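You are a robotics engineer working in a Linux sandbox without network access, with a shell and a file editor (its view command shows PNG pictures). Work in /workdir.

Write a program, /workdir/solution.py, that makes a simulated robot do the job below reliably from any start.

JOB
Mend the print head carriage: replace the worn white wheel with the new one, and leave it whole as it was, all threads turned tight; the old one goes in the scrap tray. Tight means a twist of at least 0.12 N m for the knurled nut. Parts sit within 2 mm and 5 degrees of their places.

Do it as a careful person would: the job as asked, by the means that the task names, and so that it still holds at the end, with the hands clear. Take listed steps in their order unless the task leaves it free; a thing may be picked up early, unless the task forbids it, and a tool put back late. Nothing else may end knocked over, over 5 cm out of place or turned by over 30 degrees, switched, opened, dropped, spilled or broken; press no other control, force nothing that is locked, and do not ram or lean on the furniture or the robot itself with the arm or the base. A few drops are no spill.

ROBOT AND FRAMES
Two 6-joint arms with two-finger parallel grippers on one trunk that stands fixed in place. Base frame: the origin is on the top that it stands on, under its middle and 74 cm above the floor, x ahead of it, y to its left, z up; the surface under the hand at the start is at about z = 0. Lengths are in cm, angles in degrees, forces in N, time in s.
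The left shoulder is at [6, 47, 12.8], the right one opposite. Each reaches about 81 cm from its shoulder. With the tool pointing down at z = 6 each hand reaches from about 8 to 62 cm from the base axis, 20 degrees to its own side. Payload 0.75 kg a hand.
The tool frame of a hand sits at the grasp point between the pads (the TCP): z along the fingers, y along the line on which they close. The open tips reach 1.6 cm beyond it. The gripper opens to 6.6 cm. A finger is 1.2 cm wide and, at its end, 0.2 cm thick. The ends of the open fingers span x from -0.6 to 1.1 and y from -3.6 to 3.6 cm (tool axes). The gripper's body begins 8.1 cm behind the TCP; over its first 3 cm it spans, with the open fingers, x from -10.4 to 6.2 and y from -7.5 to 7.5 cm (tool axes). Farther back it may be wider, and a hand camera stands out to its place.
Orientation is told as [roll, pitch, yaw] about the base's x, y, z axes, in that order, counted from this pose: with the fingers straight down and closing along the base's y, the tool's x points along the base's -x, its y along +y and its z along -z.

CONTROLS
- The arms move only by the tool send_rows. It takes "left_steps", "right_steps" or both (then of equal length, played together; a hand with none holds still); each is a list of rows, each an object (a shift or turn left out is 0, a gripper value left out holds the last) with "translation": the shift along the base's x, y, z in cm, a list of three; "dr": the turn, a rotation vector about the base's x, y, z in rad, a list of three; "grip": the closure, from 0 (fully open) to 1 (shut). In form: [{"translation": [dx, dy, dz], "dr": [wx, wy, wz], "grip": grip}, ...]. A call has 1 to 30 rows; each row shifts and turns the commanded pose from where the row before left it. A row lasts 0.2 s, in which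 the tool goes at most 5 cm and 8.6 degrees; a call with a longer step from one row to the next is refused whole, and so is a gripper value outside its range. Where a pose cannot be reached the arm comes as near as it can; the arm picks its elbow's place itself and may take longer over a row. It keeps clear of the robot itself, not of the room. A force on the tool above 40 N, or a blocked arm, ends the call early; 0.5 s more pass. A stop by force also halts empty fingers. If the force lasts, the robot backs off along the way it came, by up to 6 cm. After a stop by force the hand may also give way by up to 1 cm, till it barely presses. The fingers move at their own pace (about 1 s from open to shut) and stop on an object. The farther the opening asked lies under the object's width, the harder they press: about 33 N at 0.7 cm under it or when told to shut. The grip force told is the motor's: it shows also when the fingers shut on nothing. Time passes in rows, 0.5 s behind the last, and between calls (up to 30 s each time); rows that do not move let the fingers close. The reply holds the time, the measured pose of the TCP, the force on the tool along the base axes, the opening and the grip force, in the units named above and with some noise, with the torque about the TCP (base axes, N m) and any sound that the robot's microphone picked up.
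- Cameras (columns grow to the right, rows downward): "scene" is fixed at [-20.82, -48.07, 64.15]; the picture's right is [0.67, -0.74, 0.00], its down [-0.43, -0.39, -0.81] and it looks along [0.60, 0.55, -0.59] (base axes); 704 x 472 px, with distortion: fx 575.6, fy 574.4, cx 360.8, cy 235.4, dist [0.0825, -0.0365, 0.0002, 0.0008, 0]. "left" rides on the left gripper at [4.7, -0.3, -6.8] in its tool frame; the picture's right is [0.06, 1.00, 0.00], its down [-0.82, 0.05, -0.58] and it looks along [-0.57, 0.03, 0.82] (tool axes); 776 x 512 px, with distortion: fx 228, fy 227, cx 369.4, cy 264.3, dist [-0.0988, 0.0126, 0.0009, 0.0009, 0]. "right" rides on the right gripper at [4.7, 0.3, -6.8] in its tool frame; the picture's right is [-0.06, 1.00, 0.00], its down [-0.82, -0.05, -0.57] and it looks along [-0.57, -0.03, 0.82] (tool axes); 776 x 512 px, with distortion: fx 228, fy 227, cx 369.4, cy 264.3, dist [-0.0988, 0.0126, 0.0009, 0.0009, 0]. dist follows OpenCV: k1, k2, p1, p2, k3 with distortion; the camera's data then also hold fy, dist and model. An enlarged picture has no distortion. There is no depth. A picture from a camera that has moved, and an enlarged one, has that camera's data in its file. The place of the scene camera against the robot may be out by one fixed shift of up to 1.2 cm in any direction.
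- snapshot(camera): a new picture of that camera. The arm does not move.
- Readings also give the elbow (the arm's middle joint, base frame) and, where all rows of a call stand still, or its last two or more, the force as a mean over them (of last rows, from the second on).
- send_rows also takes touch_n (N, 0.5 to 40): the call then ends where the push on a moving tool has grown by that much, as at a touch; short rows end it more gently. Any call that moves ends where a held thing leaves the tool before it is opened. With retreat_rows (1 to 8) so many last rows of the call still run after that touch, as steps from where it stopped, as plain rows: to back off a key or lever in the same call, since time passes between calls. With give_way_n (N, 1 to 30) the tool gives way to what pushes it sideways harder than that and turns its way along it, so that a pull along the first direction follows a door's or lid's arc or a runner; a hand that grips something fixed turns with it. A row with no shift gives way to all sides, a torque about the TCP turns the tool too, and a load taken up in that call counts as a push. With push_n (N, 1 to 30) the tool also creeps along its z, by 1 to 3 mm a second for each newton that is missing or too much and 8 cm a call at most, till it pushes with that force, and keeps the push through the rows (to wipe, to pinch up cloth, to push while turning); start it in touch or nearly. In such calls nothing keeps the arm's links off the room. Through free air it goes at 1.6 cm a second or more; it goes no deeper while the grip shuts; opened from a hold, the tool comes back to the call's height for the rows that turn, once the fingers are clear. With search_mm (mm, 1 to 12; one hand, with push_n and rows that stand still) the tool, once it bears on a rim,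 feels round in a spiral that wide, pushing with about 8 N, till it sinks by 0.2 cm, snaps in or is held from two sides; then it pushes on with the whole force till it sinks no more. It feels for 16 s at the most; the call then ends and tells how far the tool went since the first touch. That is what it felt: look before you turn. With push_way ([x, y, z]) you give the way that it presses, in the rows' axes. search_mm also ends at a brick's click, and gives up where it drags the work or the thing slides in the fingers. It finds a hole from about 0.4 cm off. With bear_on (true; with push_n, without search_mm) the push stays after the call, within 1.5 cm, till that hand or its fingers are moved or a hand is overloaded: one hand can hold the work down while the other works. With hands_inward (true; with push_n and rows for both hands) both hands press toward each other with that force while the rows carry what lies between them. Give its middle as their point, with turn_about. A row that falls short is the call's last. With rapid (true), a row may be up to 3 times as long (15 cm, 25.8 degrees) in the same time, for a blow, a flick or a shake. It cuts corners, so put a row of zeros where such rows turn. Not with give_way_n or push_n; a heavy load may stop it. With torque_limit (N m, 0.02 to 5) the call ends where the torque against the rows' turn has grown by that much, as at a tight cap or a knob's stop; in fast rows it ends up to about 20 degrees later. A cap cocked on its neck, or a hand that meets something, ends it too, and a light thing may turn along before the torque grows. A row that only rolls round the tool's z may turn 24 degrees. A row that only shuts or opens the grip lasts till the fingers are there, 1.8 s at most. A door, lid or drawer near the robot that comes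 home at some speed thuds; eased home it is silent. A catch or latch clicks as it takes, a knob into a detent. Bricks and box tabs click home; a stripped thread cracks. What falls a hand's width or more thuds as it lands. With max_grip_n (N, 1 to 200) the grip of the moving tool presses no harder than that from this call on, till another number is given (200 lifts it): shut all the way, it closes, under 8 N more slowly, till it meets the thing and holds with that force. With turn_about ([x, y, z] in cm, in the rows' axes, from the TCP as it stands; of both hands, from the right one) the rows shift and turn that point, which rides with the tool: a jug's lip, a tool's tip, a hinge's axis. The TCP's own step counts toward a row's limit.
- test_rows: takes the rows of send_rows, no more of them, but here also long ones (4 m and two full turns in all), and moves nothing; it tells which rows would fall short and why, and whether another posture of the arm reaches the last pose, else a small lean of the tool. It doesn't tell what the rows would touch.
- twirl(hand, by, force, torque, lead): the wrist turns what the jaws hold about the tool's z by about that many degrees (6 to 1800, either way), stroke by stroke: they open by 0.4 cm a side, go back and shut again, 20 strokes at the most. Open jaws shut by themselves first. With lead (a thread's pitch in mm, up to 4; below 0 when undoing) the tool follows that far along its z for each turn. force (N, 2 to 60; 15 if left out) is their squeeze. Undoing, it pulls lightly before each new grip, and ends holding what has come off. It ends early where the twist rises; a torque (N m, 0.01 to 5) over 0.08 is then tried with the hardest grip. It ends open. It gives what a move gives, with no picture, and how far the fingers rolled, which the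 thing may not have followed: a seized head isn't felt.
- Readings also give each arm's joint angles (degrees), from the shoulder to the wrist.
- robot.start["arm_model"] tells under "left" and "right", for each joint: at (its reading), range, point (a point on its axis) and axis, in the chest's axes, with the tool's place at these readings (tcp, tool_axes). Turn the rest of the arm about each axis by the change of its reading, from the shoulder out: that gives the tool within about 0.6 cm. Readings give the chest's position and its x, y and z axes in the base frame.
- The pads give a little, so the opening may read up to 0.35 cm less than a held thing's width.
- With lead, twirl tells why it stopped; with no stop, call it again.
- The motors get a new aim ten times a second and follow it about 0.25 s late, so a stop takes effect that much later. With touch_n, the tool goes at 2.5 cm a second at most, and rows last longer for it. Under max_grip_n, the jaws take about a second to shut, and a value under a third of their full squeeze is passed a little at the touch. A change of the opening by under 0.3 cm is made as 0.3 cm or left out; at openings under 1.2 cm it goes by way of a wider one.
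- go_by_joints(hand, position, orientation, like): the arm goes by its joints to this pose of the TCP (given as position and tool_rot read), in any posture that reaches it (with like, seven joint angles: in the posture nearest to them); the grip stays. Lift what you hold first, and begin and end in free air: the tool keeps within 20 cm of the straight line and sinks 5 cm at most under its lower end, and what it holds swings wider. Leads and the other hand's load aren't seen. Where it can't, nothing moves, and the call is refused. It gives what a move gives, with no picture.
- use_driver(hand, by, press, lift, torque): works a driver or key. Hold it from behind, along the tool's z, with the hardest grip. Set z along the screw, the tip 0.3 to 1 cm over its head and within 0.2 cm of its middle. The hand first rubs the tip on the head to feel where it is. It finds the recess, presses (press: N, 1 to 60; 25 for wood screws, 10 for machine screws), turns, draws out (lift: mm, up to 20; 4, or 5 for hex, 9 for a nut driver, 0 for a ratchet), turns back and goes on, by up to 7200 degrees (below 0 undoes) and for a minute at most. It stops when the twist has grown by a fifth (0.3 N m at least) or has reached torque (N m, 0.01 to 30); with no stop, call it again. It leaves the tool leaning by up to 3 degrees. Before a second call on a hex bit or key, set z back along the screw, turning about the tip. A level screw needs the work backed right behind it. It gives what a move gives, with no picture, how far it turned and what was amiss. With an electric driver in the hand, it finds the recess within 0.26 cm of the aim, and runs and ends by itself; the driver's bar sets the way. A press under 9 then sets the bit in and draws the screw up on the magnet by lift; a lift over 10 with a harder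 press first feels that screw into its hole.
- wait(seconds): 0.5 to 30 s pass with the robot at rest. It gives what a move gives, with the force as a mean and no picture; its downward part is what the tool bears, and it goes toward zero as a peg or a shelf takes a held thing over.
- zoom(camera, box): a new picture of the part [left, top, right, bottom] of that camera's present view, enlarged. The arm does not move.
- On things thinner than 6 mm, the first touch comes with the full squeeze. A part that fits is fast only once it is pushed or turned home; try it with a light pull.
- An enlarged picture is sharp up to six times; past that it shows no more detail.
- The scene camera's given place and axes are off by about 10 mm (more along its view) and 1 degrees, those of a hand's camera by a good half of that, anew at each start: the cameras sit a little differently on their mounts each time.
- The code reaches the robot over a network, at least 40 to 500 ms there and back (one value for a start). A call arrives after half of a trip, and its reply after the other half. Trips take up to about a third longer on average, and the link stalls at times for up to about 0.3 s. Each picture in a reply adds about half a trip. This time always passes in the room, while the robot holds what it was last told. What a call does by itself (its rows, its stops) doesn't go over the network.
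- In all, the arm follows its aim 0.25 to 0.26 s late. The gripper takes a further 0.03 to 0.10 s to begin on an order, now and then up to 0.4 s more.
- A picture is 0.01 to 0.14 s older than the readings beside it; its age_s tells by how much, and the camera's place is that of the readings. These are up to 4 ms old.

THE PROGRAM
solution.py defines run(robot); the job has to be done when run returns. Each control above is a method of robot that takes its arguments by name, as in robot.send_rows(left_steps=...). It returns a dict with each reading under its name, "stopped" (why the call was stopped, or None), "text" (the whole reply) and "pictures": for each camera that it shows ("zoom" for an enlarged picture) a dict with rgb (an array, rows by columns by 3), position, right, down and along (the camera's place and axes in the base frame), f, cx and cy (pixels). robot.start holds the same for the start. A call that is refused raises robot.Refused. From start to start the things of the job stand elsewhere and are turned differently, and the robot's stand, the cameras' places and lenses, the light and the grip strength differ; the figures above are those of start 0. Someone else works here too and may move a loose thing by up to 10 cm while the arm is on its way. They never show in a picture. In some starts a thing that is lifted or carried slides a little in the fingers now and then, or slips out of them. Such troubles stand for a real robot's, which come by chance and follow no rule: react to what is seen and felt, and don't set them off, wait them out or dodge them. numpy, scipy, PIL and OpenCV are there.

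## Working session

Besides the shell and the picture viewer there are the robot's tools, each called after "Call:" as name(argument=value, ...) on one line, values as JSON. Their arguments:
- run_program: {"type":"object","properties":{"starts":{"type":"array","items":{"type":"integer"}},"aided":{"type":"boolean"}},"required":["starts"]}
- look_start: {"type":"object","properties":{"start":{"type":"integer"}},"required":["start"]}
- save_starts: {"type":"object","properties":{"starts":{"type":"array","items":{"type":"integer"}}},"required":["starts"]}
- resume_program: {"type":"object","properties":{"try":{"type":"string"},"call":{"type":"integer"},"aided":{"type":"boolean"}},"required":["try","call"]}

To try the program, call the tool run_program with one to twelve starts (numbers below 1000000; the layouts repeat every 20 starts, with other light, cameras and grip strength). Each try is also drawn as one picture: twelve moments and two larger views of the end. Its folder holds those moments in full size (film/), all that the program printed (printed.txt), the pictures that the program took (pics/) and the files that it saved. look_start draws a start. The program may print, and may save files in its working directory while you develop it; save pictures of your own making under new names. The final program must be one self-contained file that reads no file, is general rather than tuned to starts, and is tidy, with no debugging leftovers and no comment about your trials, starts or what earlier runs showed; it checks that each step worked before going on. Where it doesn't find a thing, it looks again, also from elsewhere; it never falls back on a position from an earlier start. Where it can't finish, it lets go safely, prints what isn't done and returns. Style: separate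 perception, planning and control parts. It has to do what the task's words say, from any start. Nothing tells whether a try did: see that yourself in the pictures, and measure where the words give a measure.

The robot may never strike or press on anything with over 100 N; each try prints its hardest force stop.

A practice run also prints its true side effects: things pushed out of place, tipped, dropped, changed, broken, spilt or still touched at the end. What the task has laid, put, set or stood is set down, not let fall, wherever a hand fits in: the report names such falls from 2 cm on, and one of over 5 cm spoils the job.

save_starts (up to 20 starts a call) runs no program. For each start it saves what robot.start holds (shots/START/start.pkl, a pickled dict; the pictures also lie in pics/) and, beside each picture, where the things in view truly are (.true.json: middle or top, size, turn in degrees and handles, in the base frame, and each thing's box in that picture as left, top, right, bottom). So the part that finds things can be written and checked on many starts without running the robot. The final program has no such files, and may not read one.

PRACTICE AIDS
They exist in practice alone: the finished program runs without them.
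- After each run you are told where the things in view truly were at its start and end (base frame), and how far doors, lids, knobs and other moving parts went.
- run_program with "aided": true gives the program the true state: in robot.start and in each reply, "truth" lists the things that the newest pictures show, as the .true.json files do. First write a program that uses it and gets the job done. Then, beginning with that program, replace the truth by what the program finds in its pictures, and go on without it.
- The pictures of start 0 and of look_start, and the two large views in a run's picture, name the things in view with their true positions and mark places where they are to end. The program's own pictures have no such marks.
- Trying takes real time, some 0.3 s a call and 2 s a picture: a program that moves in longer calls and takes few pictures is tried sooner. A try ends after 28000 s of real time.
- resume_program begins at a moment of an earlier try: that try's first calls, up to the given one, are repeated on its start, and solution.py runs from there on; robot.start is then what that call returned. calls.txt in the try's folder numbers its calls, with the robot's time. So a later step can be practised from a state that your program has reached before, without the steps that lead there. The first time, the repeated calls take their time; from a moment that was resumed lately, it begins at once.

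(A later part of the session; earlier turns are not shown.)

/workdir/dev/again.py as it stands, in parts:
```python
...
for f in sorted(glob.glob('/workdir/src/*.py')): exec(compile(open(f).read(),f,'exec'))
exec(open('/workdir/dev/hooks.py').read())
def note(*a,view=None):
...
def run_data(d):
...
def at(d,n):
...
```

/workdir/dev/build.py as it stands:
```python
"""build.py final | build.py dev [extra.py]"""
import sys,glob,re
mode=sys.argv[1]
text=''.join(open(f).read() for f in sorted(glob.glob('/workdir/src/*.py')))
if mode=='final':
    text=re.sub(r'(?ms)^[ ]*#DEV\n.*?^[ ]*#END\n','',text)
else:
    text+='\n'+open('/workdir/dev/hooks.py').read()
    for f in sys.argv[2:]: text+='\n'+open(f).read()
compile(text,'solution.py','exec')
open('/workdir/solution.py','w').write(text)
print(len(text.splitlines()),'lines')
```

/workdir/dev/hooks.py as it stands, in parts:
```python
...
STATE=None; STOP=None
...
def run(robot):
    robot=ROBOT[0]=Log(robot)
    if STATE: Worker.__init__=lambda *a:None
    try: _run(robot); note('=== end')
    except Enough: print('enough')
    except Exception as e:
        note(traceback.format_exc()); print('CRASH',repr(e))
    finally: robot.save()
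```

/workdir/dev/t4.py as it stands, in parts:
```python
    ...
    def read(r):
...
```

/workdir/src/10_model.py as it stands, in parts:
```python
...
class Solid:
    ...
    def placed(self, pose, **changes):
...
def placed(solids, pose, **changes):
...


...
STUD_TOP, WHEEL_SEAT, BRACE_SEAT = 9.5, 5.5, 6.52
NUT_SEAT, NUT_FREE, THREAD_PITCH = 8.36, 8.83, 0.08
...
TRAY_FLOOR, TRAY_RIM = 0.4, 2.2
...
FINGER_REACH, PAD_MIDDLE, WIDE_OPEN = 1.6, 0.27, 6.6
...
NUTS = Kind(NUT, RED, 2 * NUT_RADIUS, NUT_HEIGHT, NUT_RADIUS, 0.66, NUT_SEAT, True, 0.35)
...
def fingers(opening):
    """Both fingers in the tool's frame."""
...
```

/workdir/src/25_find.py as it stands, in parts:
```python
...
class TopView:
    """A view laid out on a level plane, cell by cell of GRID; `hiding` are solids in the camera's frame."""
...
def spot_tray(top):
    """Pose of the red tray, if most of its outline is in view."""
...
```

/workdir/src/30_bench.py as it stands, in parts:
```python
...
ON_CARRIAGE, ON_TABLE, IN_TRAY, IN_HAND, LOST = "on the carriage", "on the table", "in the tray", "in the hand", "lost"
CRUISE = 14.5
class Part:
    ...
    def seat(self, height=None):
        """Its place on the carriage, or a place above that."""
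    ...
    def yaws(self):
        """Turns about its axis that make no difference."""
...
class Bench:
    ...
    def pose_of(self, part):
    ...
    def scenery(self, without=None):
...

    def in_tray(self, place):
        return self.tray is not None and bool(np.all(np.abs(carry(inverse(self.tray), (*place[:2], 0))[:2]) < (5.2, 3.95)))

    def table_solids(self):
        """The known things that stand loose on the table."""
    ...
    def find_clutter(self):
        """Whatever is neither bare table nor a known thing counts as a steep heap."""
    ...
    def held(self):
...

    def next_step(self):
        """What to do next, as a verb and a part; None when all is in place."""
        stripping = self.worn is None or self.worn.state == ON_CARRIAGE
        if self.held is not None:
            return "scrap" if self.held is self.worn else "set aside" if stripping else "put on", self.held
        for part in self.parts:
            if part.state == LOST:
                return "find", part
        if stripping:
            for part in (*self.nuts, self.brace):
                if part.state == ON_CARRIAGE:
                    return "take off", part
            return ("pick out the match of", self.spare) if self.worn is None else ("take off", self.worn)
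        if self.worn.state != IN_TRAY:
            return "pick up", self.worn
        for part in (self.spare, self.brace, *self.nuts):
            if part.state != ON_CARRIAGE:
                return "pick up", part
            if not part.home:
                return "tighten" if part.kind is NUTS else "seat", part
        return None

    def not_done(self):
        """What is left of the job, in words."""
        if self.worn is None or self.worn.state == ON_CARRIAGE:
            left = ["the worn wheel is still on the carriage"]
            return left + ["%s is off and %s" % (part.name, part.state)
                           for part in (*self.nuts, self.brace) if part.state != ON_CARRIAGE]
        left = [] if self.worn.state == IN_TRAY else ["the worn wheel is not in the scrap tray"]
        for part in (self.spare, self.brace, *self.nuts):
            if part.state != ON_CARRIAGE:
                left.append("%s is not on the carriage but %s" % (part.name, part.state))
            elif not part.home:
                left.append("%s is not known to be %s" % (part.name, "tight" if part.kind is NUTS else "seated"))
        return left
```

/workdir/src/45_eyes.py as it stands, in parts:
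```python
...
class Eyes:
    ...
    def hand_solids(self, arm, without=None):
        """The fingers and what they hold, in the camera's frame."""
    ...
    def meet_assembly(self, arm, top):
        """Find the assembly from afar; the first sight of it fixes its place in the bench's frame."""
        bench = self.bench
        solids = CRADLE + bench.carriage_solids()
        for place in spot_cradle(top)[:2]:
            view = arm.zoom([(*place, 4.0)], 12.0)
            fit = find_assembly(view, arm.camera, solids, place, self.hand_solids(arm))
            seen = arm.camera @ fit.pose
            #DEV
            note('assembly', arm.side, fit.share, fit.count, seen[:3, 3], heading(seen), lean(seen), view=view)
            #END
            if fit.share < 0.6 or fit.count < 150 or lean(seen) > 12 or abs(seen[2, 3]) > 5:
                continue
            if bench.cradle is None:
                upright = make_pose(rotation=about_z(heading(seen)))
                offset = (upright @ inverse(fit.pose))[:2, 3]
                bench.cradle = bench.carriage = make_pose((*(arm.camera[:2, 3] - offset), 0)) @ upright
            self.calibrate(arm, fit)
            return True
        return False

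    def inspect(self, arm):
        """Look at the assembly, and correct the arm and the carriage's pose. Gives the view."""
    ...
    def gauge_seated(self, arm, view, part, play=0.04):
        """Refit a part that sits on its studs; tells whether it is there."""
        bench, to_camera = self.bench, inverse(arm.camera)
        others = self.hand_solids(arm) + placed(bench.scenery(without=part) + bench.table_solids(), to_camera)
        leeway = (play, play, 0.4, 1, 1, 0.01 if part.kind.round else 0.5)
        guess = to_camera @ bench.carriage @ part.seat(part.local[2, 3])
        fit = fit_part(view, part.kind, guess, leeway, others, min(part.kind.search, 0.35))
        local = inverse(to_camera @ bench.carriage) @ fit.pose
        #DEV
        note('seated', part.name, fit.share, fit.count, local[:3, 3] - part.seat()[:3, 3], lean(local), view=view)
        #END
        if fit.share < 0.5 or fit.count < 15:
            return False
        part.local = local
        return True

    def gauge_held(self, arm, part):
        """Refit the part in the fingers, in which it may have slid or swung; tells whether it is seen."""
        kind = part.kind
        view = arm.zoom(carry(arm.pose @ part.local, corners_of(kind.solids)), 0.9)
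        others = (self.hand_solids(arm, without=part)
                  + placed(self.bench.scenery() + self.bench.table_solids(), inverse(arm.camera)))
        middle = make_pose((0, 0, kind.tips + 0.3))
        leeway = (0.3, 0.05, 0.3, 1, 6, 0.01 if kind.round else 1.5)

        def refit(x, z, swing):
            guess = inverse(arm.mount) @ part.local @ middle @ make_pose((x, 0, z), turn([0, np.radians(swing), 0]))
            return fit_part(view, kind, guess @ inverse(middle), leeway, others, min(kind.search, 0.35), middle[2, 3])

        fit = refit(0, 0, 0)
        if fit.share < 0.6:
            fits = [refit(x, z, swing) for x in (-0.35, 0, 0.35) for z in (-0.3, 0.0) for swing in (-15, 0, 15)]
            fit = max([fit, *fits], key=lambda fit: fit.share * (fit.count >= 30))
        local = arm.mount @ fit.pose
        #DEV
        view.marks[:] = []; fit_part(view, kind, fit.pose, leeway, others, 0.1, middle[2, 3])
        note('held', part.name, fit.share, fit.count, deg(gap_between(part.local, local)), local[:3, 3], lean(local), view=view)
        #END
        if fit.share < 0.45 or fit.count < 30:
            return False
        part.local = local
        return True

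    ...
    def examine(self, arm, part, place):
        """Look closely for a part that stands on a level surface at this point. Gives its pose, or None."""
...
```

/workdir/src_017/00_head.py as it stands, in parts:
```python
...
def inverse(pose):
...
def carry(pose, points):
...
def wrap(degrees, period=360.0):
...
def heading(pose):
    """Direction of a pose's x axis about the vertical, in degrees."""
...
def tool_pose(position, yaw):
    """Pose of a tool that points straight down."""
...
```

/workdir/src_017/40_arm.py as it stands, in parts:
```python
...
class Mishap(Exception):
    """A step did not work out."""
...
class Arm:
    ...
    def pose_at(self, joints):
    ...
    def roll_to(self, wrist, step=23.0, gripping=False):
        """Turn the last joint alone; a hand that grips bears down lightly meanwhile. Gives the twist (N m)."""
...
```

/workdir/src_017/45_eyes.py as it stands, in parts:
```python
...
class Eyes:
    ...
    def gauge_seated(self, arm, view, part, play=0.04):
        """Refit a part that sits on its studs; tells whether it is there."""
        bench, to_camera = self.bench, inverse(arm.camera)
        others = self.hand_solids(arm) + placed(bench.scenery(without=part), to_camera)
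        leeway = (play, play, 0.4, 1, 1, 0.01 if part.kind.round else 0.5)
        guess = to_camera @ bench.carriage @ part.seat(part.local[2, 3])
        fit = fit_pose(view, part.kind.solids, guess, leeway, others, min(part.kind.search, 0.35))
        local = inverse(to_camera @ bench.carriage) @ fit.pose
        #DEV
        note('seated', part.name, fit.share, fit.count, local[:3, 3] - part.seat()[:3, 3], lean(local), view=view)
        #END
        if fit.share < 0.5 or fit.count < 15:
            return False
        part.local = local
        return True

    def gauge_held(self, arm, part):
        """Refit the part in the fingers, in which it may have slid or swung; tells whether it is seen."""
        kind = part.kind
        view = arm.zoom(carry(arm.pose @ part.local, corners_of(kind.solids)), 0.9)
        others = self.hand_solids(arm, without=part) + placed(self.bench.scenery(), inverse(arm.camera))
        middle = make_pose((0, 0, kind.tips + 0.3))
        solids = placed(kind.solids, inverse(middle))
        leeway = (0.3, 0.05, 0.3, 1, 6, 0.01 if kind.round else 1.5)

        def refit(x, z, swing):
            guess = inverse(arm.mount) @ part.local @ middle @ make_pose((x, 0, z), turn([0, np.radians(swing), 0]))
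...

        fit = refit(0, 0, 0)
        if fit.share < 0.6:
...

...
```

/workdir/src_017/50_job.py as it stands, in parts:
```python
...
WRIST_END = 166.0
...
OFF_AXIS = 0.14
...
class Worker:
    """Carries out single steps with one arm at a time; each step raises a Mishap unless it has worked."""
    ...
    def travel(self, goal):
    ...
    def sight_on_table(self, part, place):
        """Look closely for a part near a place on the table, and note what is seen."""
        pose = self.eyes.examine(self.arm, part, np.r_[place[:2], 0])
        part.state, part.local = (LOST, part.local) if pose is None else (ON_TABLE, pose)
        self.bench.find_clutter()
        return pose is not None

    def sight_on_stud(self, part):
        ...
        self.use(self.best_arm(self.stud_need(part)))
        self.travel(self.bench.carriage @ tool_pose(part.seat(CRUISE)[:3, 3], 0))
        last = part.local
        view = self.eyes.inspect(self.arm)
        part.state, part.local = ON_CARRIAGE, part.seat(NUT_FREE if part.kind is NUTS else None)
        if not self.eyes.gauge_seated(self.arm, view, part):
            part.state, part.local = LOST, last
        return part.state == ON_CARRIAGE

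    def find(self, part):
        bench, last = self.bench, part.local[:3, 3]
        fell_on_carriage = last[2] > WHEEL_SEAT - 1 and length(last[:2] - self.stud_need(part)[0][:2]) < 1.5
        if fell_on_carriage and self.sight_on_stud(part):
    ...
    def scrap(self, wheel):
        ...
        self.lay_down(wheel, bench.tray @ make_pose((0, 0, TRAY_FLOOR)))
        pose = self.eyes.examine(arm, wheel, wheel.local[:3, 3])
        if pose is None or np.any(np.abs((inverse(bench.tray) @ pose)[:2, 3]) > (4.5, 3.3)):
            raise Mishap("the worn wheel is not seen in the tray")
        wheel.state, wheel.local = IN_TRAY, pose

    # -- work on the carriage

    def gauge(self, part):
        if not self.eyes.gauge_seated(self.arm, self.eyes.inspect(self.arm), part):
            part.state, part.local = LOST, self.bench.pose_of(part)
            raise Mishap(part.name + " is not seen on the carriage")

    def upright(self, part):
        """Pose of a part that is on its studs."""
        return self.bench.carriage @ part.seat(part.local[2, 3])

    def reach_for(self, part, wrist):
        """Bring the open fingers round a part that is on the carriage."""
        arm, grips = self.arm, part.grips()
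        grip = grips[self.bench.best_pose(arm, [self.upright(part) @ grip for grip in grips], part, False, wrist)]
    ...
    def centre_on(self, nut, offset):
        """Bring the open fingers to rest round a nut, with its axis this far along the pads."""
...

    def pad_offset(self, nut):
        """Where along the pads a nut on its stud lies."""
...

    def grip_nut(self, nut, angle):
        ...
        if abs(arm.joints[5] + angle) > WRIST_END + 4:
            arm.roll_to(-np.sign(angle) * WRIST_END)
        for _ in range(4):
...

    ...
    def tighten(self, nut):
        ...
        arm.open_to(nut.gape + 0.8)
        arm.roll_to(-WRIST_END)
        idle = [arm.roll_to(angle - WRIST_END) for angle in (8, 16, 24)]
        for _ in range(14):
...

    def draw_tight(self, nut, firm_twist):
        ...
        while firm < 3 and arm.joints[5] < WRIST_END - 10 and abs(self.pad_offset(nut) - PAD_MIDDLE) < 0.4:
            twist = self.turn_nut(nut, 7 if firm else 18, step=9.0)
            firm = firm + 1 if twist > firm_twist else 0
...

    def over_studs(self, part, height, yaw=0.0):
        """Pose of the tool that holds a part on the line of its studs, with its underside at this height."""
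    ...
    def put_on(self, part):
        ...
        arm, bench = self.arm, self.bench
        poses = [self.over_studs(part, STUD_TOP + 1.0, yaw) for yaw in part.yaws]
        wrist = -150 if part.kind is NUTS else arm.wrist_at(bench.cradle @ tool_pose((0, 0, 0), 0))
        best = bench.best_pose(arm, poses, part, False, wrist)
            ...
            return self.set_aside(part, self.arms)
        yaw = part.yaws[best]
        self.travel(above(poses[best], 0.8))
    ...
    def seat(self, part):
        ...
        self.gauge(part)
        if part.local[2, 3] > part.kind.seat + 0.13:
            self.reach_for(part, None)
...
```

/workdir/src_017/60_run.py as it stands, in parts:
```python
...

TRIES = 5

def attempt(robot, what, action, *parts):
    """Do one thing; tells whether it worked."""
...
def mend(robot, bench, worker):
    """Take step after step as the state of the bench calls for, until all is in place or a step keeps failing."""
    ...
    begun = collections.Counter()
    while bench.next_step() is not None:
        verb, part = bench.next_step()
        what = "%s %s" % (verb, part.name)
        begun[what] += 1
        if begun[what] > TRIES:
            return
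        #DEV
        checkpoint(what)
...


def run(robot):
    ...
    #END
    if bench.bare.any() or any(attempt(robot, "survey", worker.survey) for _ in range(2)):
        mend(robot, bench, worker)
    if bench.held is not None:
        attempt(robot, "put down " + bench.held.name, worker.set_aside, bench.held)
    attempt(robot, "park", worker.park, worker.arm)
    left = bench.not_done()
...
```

View /workdir/view/a.png

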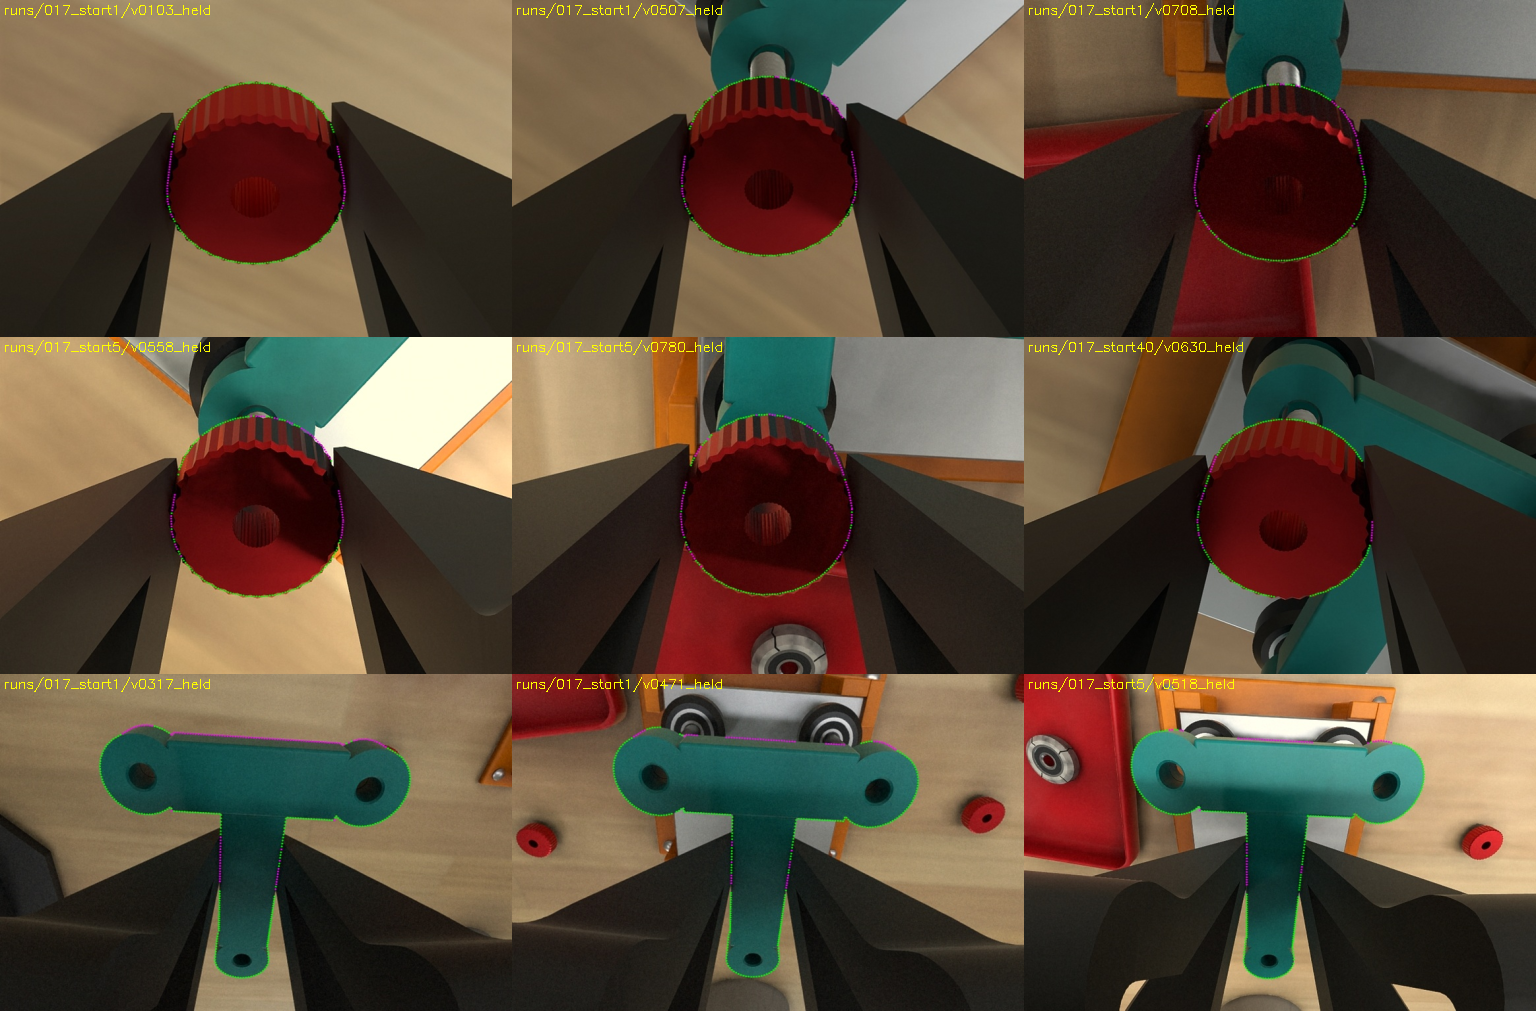

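```bash
cd /workdir; python3 - <<'E'
def sub(f,a,b,n=1):
    s=open(f).read(); assert s.count(a)>=1,(f,a); assert n==0 or s.count(a)==n,(f,a,s.count(a)); open(f,'w').write(s.replace(a,b))
f='src/45_eyes.py'
sub(f,'placed(bench.scenery(without=part) + bench.table_solids(), to_camera)','placed(bench.scenery(without=part), to_camera)')
sub(f,'''        others = (self.hand_solids(arm, without=part)
                  + placed(self.bench.scenery() + self.bench.table_solids(), inverse(arm.camera)))
''','''        others = self.hand_solids(arm, without=part) + placed(self.bench.scenery(), inverse(arm.camera))
''')
sub(f,'''            fit = max([fit, *fits], key=lambda fit: fit.share * (fit.count >= 30))
''','''            best = max(fits, key=lambda fit: fit.share * (fit.count >= 30))
            fit = best if best.share > fit.share + 0.08 else fit
''')
f='src/30_bench.py'
sub(f,'''    def in_tray(self, place):
        return self.tray is not None and bool(np.all(np.abs(carry(inverse(self.tray), (*place[:2], 0))[:2]) < (5.2, 3.95)))
''','''    def in_tray(self, place, margin=0.0):
        if self.tray is None:
            return False
        return bool(np.all(np.abs(carry(inverse(self.tray), (*place[:2], 0))[:2]) - margin < (5.2, 3.95)))

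    def tray_behind(self, tool):
        """Whether the camera of a hand at this pose sees the red tray behind what lies between the fingers."""
        return self.in_tray(carry(tool, np.array([-0.57, 0, 1]) * tool[2, 3]), 2.8)
''')
s=open(f).read(); a=s.index('    def next_step'); b=s.index('    def not_done')
s=s[:a]+'''    def steps(self):
        """What may be done next, as pairs of a verb and a part; a later one stands in when an earlier one fails."""
        stripping = self.worn is None or self.worn.state == ON_CARRIAGE
        if self.held is not None:
            if not stripping:
                yield "scrap" if self.held is self.worn else "put on", self.held
            yield "set aside", self.held
        elif stripping:
            yield from [("find", part) for part in self.parts if part.state == LOST]
            on = [part for part in (*self.nuts, self.brace, self.worn) if part and part.state == ON_CARRIAGE]
            if self.spare.state != LOST:
                yield ("take off", on[0]) if on else ("pick out the match of", self.spare)
        else:
            for part in (self.worn, self.spare, self.brace, *self.nuts):
                if part.state in (LOST, ON_TABLE):
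                    yield "find" if part.state == LOST else "pick up", part
                elif part.state == ON_CARRIAGE and not part.home:
                    yield "tighten" if part.kind is NUTS else "seat", part
                if part in (self.spare, self.brace) and not part.home:
                    return

'''+s[b:]
open(f,'w').write(s)

f='src/60_run.py'
sub(f,'''    while bench.next_step() is not None:
        verb, part = bench.next_step()
        what = "%s %s" % (verb, part.name)
        begun[what] += 1
        if begun[what] > TRIES:
            return
''','''    while True:
        step = next((step for step in bench.steps() if begun[step] < TRIES), None)
        if step is None:
            return
        begun[step] += 1
        verb, part = step
        what = "%s %s" % (verb, part.name)
''')
sub(f,'''    if bench.bare.any() or any(attempt(robot, "survey", worker.survey) for _ in range(2)):
        mend(robot, bench, worker)
    if bench.held is not None:
        attempt(robot, "put down " + bench.held.name, worker.set_aside, bench.held)
''','''    if any(attempt(robot, "survey", worker.survey) for _ in range(2)):
        mend(robot, bench, worker)
''')
sub('dev/hooks.py',"    if STATE: Worker.__init__=lambda *a:None","    if STATE: Worker.__init__=Worker.survey=lambda *a:None")

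f='src/50_job.py'
sub(f,'''        pose = self.eyes.examine(self.arm, part, np.r_[place[:2], 0])
        part.state, part.local = (LOST, part.local) if pose is None else (ON_TABLE, pose)
        self.bench.find_clutter()
        return pose is not None
''','''        bench = self.bench
        pose = self.eyes.examine(self.arm, part, np.r_[place[:2], TRAY_FLOOR * bench.in_tray(place)])
        part.state, part.local = (LOST, part.local) if pose is None else (ON_TABLE, pose)
        if pose is not None and part is bench.worn and bench.in_tray(pose[:3, 3]):
            part.state = IN_TRAY
        bench.find_clutter()
        return pose is not None
''')
sub(f,'''        self.travel(self.bench.carriage @ tool_pose(part.seat(CRUISE)[:3, 3], 0))
        last = part.local
        view = self.eyes.inspect(self.arm)
        part.state, part.local = ON_CARRIAGE, part.seat(NUT_FREE if part.kind is NUTS else None)
        if not self.eyes.gauge_seated(self.arm, view, part):
            part.state, part.local = LOST, last
        return part.state == ON_CARRIAGE
''','''        last = part.local
        for yaw in (0, 120):
            self.travel(self.bench.carriage @ tool_pose(part.seat(CRUISE)[:3, 3], yaw))
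            view = self.eyes.inspect(self.arm)
            part.state, part.local = ON_CARRIAGE, part.seat(NUT_FREE if part.kind is NUTS else None)
            if self.eyes.gauge_seated(self.arm, view, part):
                return True
            part.state, part.local = LOST, last
        return False
''')
sub(f,'''        pose = self.eyes.examine(arm, wheel, wheel.local[:3, 3])
        if pose is None or np.any(np.abs((inverse(bench.tray) @ pose)[:2, 3]) > (4.5, 3.3)):
            raise Mishap("the worn wheel is not seen in the tray")
        wheel.state, wheel.local = IN_TRAY, pose
''','''        self.sight_on_table(wheel, wheel.local[:3, 3])
        if wheel.state != IN_TRAY:
            raise Mishap("the worn wheel is not seen in the tray")
''')
sub(f,'''    def gauge(self, part):
        if not self.eyes.gauge_seated(self.arm, self.eyes.inspect(self.arm), part):
            part.state, part.local = LOST, self.bench.pose_of(part)
            raise Mishap(part.name + " is not seen on the carriage")
''','''    def gauge(self, part):
        """Look at a part on the carriage. A nut's height is counted from its turns, unless it is clearly another."""
        arm, counted = self.arm, part.local
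        if part.kind is NUTS and self.bench.tray_behind(arm.pose):
            self.roll_round(part, min(range(-160, 161, 20), key=lambda wrist: (
                self.bench.tray_behind(arm.pose_at(np.r_[arm.joints[:5], wrist])), abs(wrist - arm.joints[5]))))
        if not self.eyes.gauge_seated(arm, self.eyes.inspect(arm), part):
            part.state, part.local = LOST, self.bench.pose_of(part)
            raise Mishap(part.name + " is not seen on the carriage")
        if part.kind is NUTS and abs(part.local[2, 3] - counted[2, 3]) < 0.1:
            part.local = counted
''')
sub(f,'''    def pad_offset(self, nut):''','''    def roll_round(self, nut, wrist):
        """Turn the open fingers round a nut, with their tips well above the brace. Gives the twist."""
        if self.arm.pose[2, 3] - FINGER_REACH < NUT_SEAT + 0.48:
            self.centre_on(nut, OFF_AXIS)
        return self.arm.roll_to(wrist)

    def pad_offset(self, nut):''')
sub(f,'            arm.roll_to(-np.sign(angle) * WRIST_END)','            self.roll_round(nut, -np.sign(angle) * WRIST_END)')
sub(f,'''        arm.roll_to(-WRIST_END)
        idle = [arm.roll_to(angle - WRIST_END) for angle in (8, 16, 24)]''','''        idle = [self.roll_round(nut, angle - WRIST_END) for angle in (0, 8, 16, 24)][1:]''')
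sub(f,'''        poses = [self.over_studs(part, STUD_TOP + 1.0, yaw) for yaw in part.yaws]
''','''        yaws = [yaw for yaw in part.yaws
                if part.kind is not NUTS or not bench.tray_behind(self.over_studs(part, STUD_TOP, yaw))] or part.yaws
        poses = [self.over_studs(part, STUD_TOP + 1.0, yaw) for yaw in yaws]
''')
sub(f,'yaw = part.yaws[best]','yaw = yaws[best]')
sub(f,'part.kind.seat + 0.13','part.kind.seat + 0.2')
sub(f,'7 if firm else 18','8 if firm else 18')
E
cat > dev/t26.py <<'E'
exec(open('/workdir/dev/again.py').read())
for s in range(20):
    d='shots/%d'%s
    if os.path.exists(d): pass
for d in sorted(glob.glob('runs/017_*')):
    calls=run_data(d)[0]; out=[]
    for n,c in calls.items():
        if c[1]=='snapshot':
            job,arm,view=at(d,n)
            if job.bench.cradle is None: continue
            t=spot_tray(TopView(view,arm.camera,0.5,job.eyes.hand_solids(arm))); out.append(None if t is None else (t[:2,3].round(1).tolist(),round(wrap(heading(t),180))))
    print(d,out)
E
python3 dev/t26.py; python3 dev/build.py dev
```

```text
runs/017_start1 [([30.9, 11.3], 7), ([30.7, 12.1], 7), None, ([33.0, 14.5], 10), None, None]
runs/017_start40 [None, None, ([36.3, -6.2], 37), ([36.3, -5.4], 37), None, ([37.6, -7.8], 35)]
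runs/017_start5 [([25.7, 12.5], -8), None, None, ([24.8, 13.1], -11), None, None]
runs/017_start9 [([26.8, 12.5], -9), ([26.5, 13.1], -9), None, None, None, None]
1922 lines
```

```bash
cd /workdir; sed -i 's/^TRIES = 5/TRIES = 6/' src/60_run.py; python3 dev/build.py dev; df -h /workdir | tail -1; du -sh runs
```

```text
1922 lines
/dev/vda        252G  2.8G   79G   4% /
1.3G	runs
```

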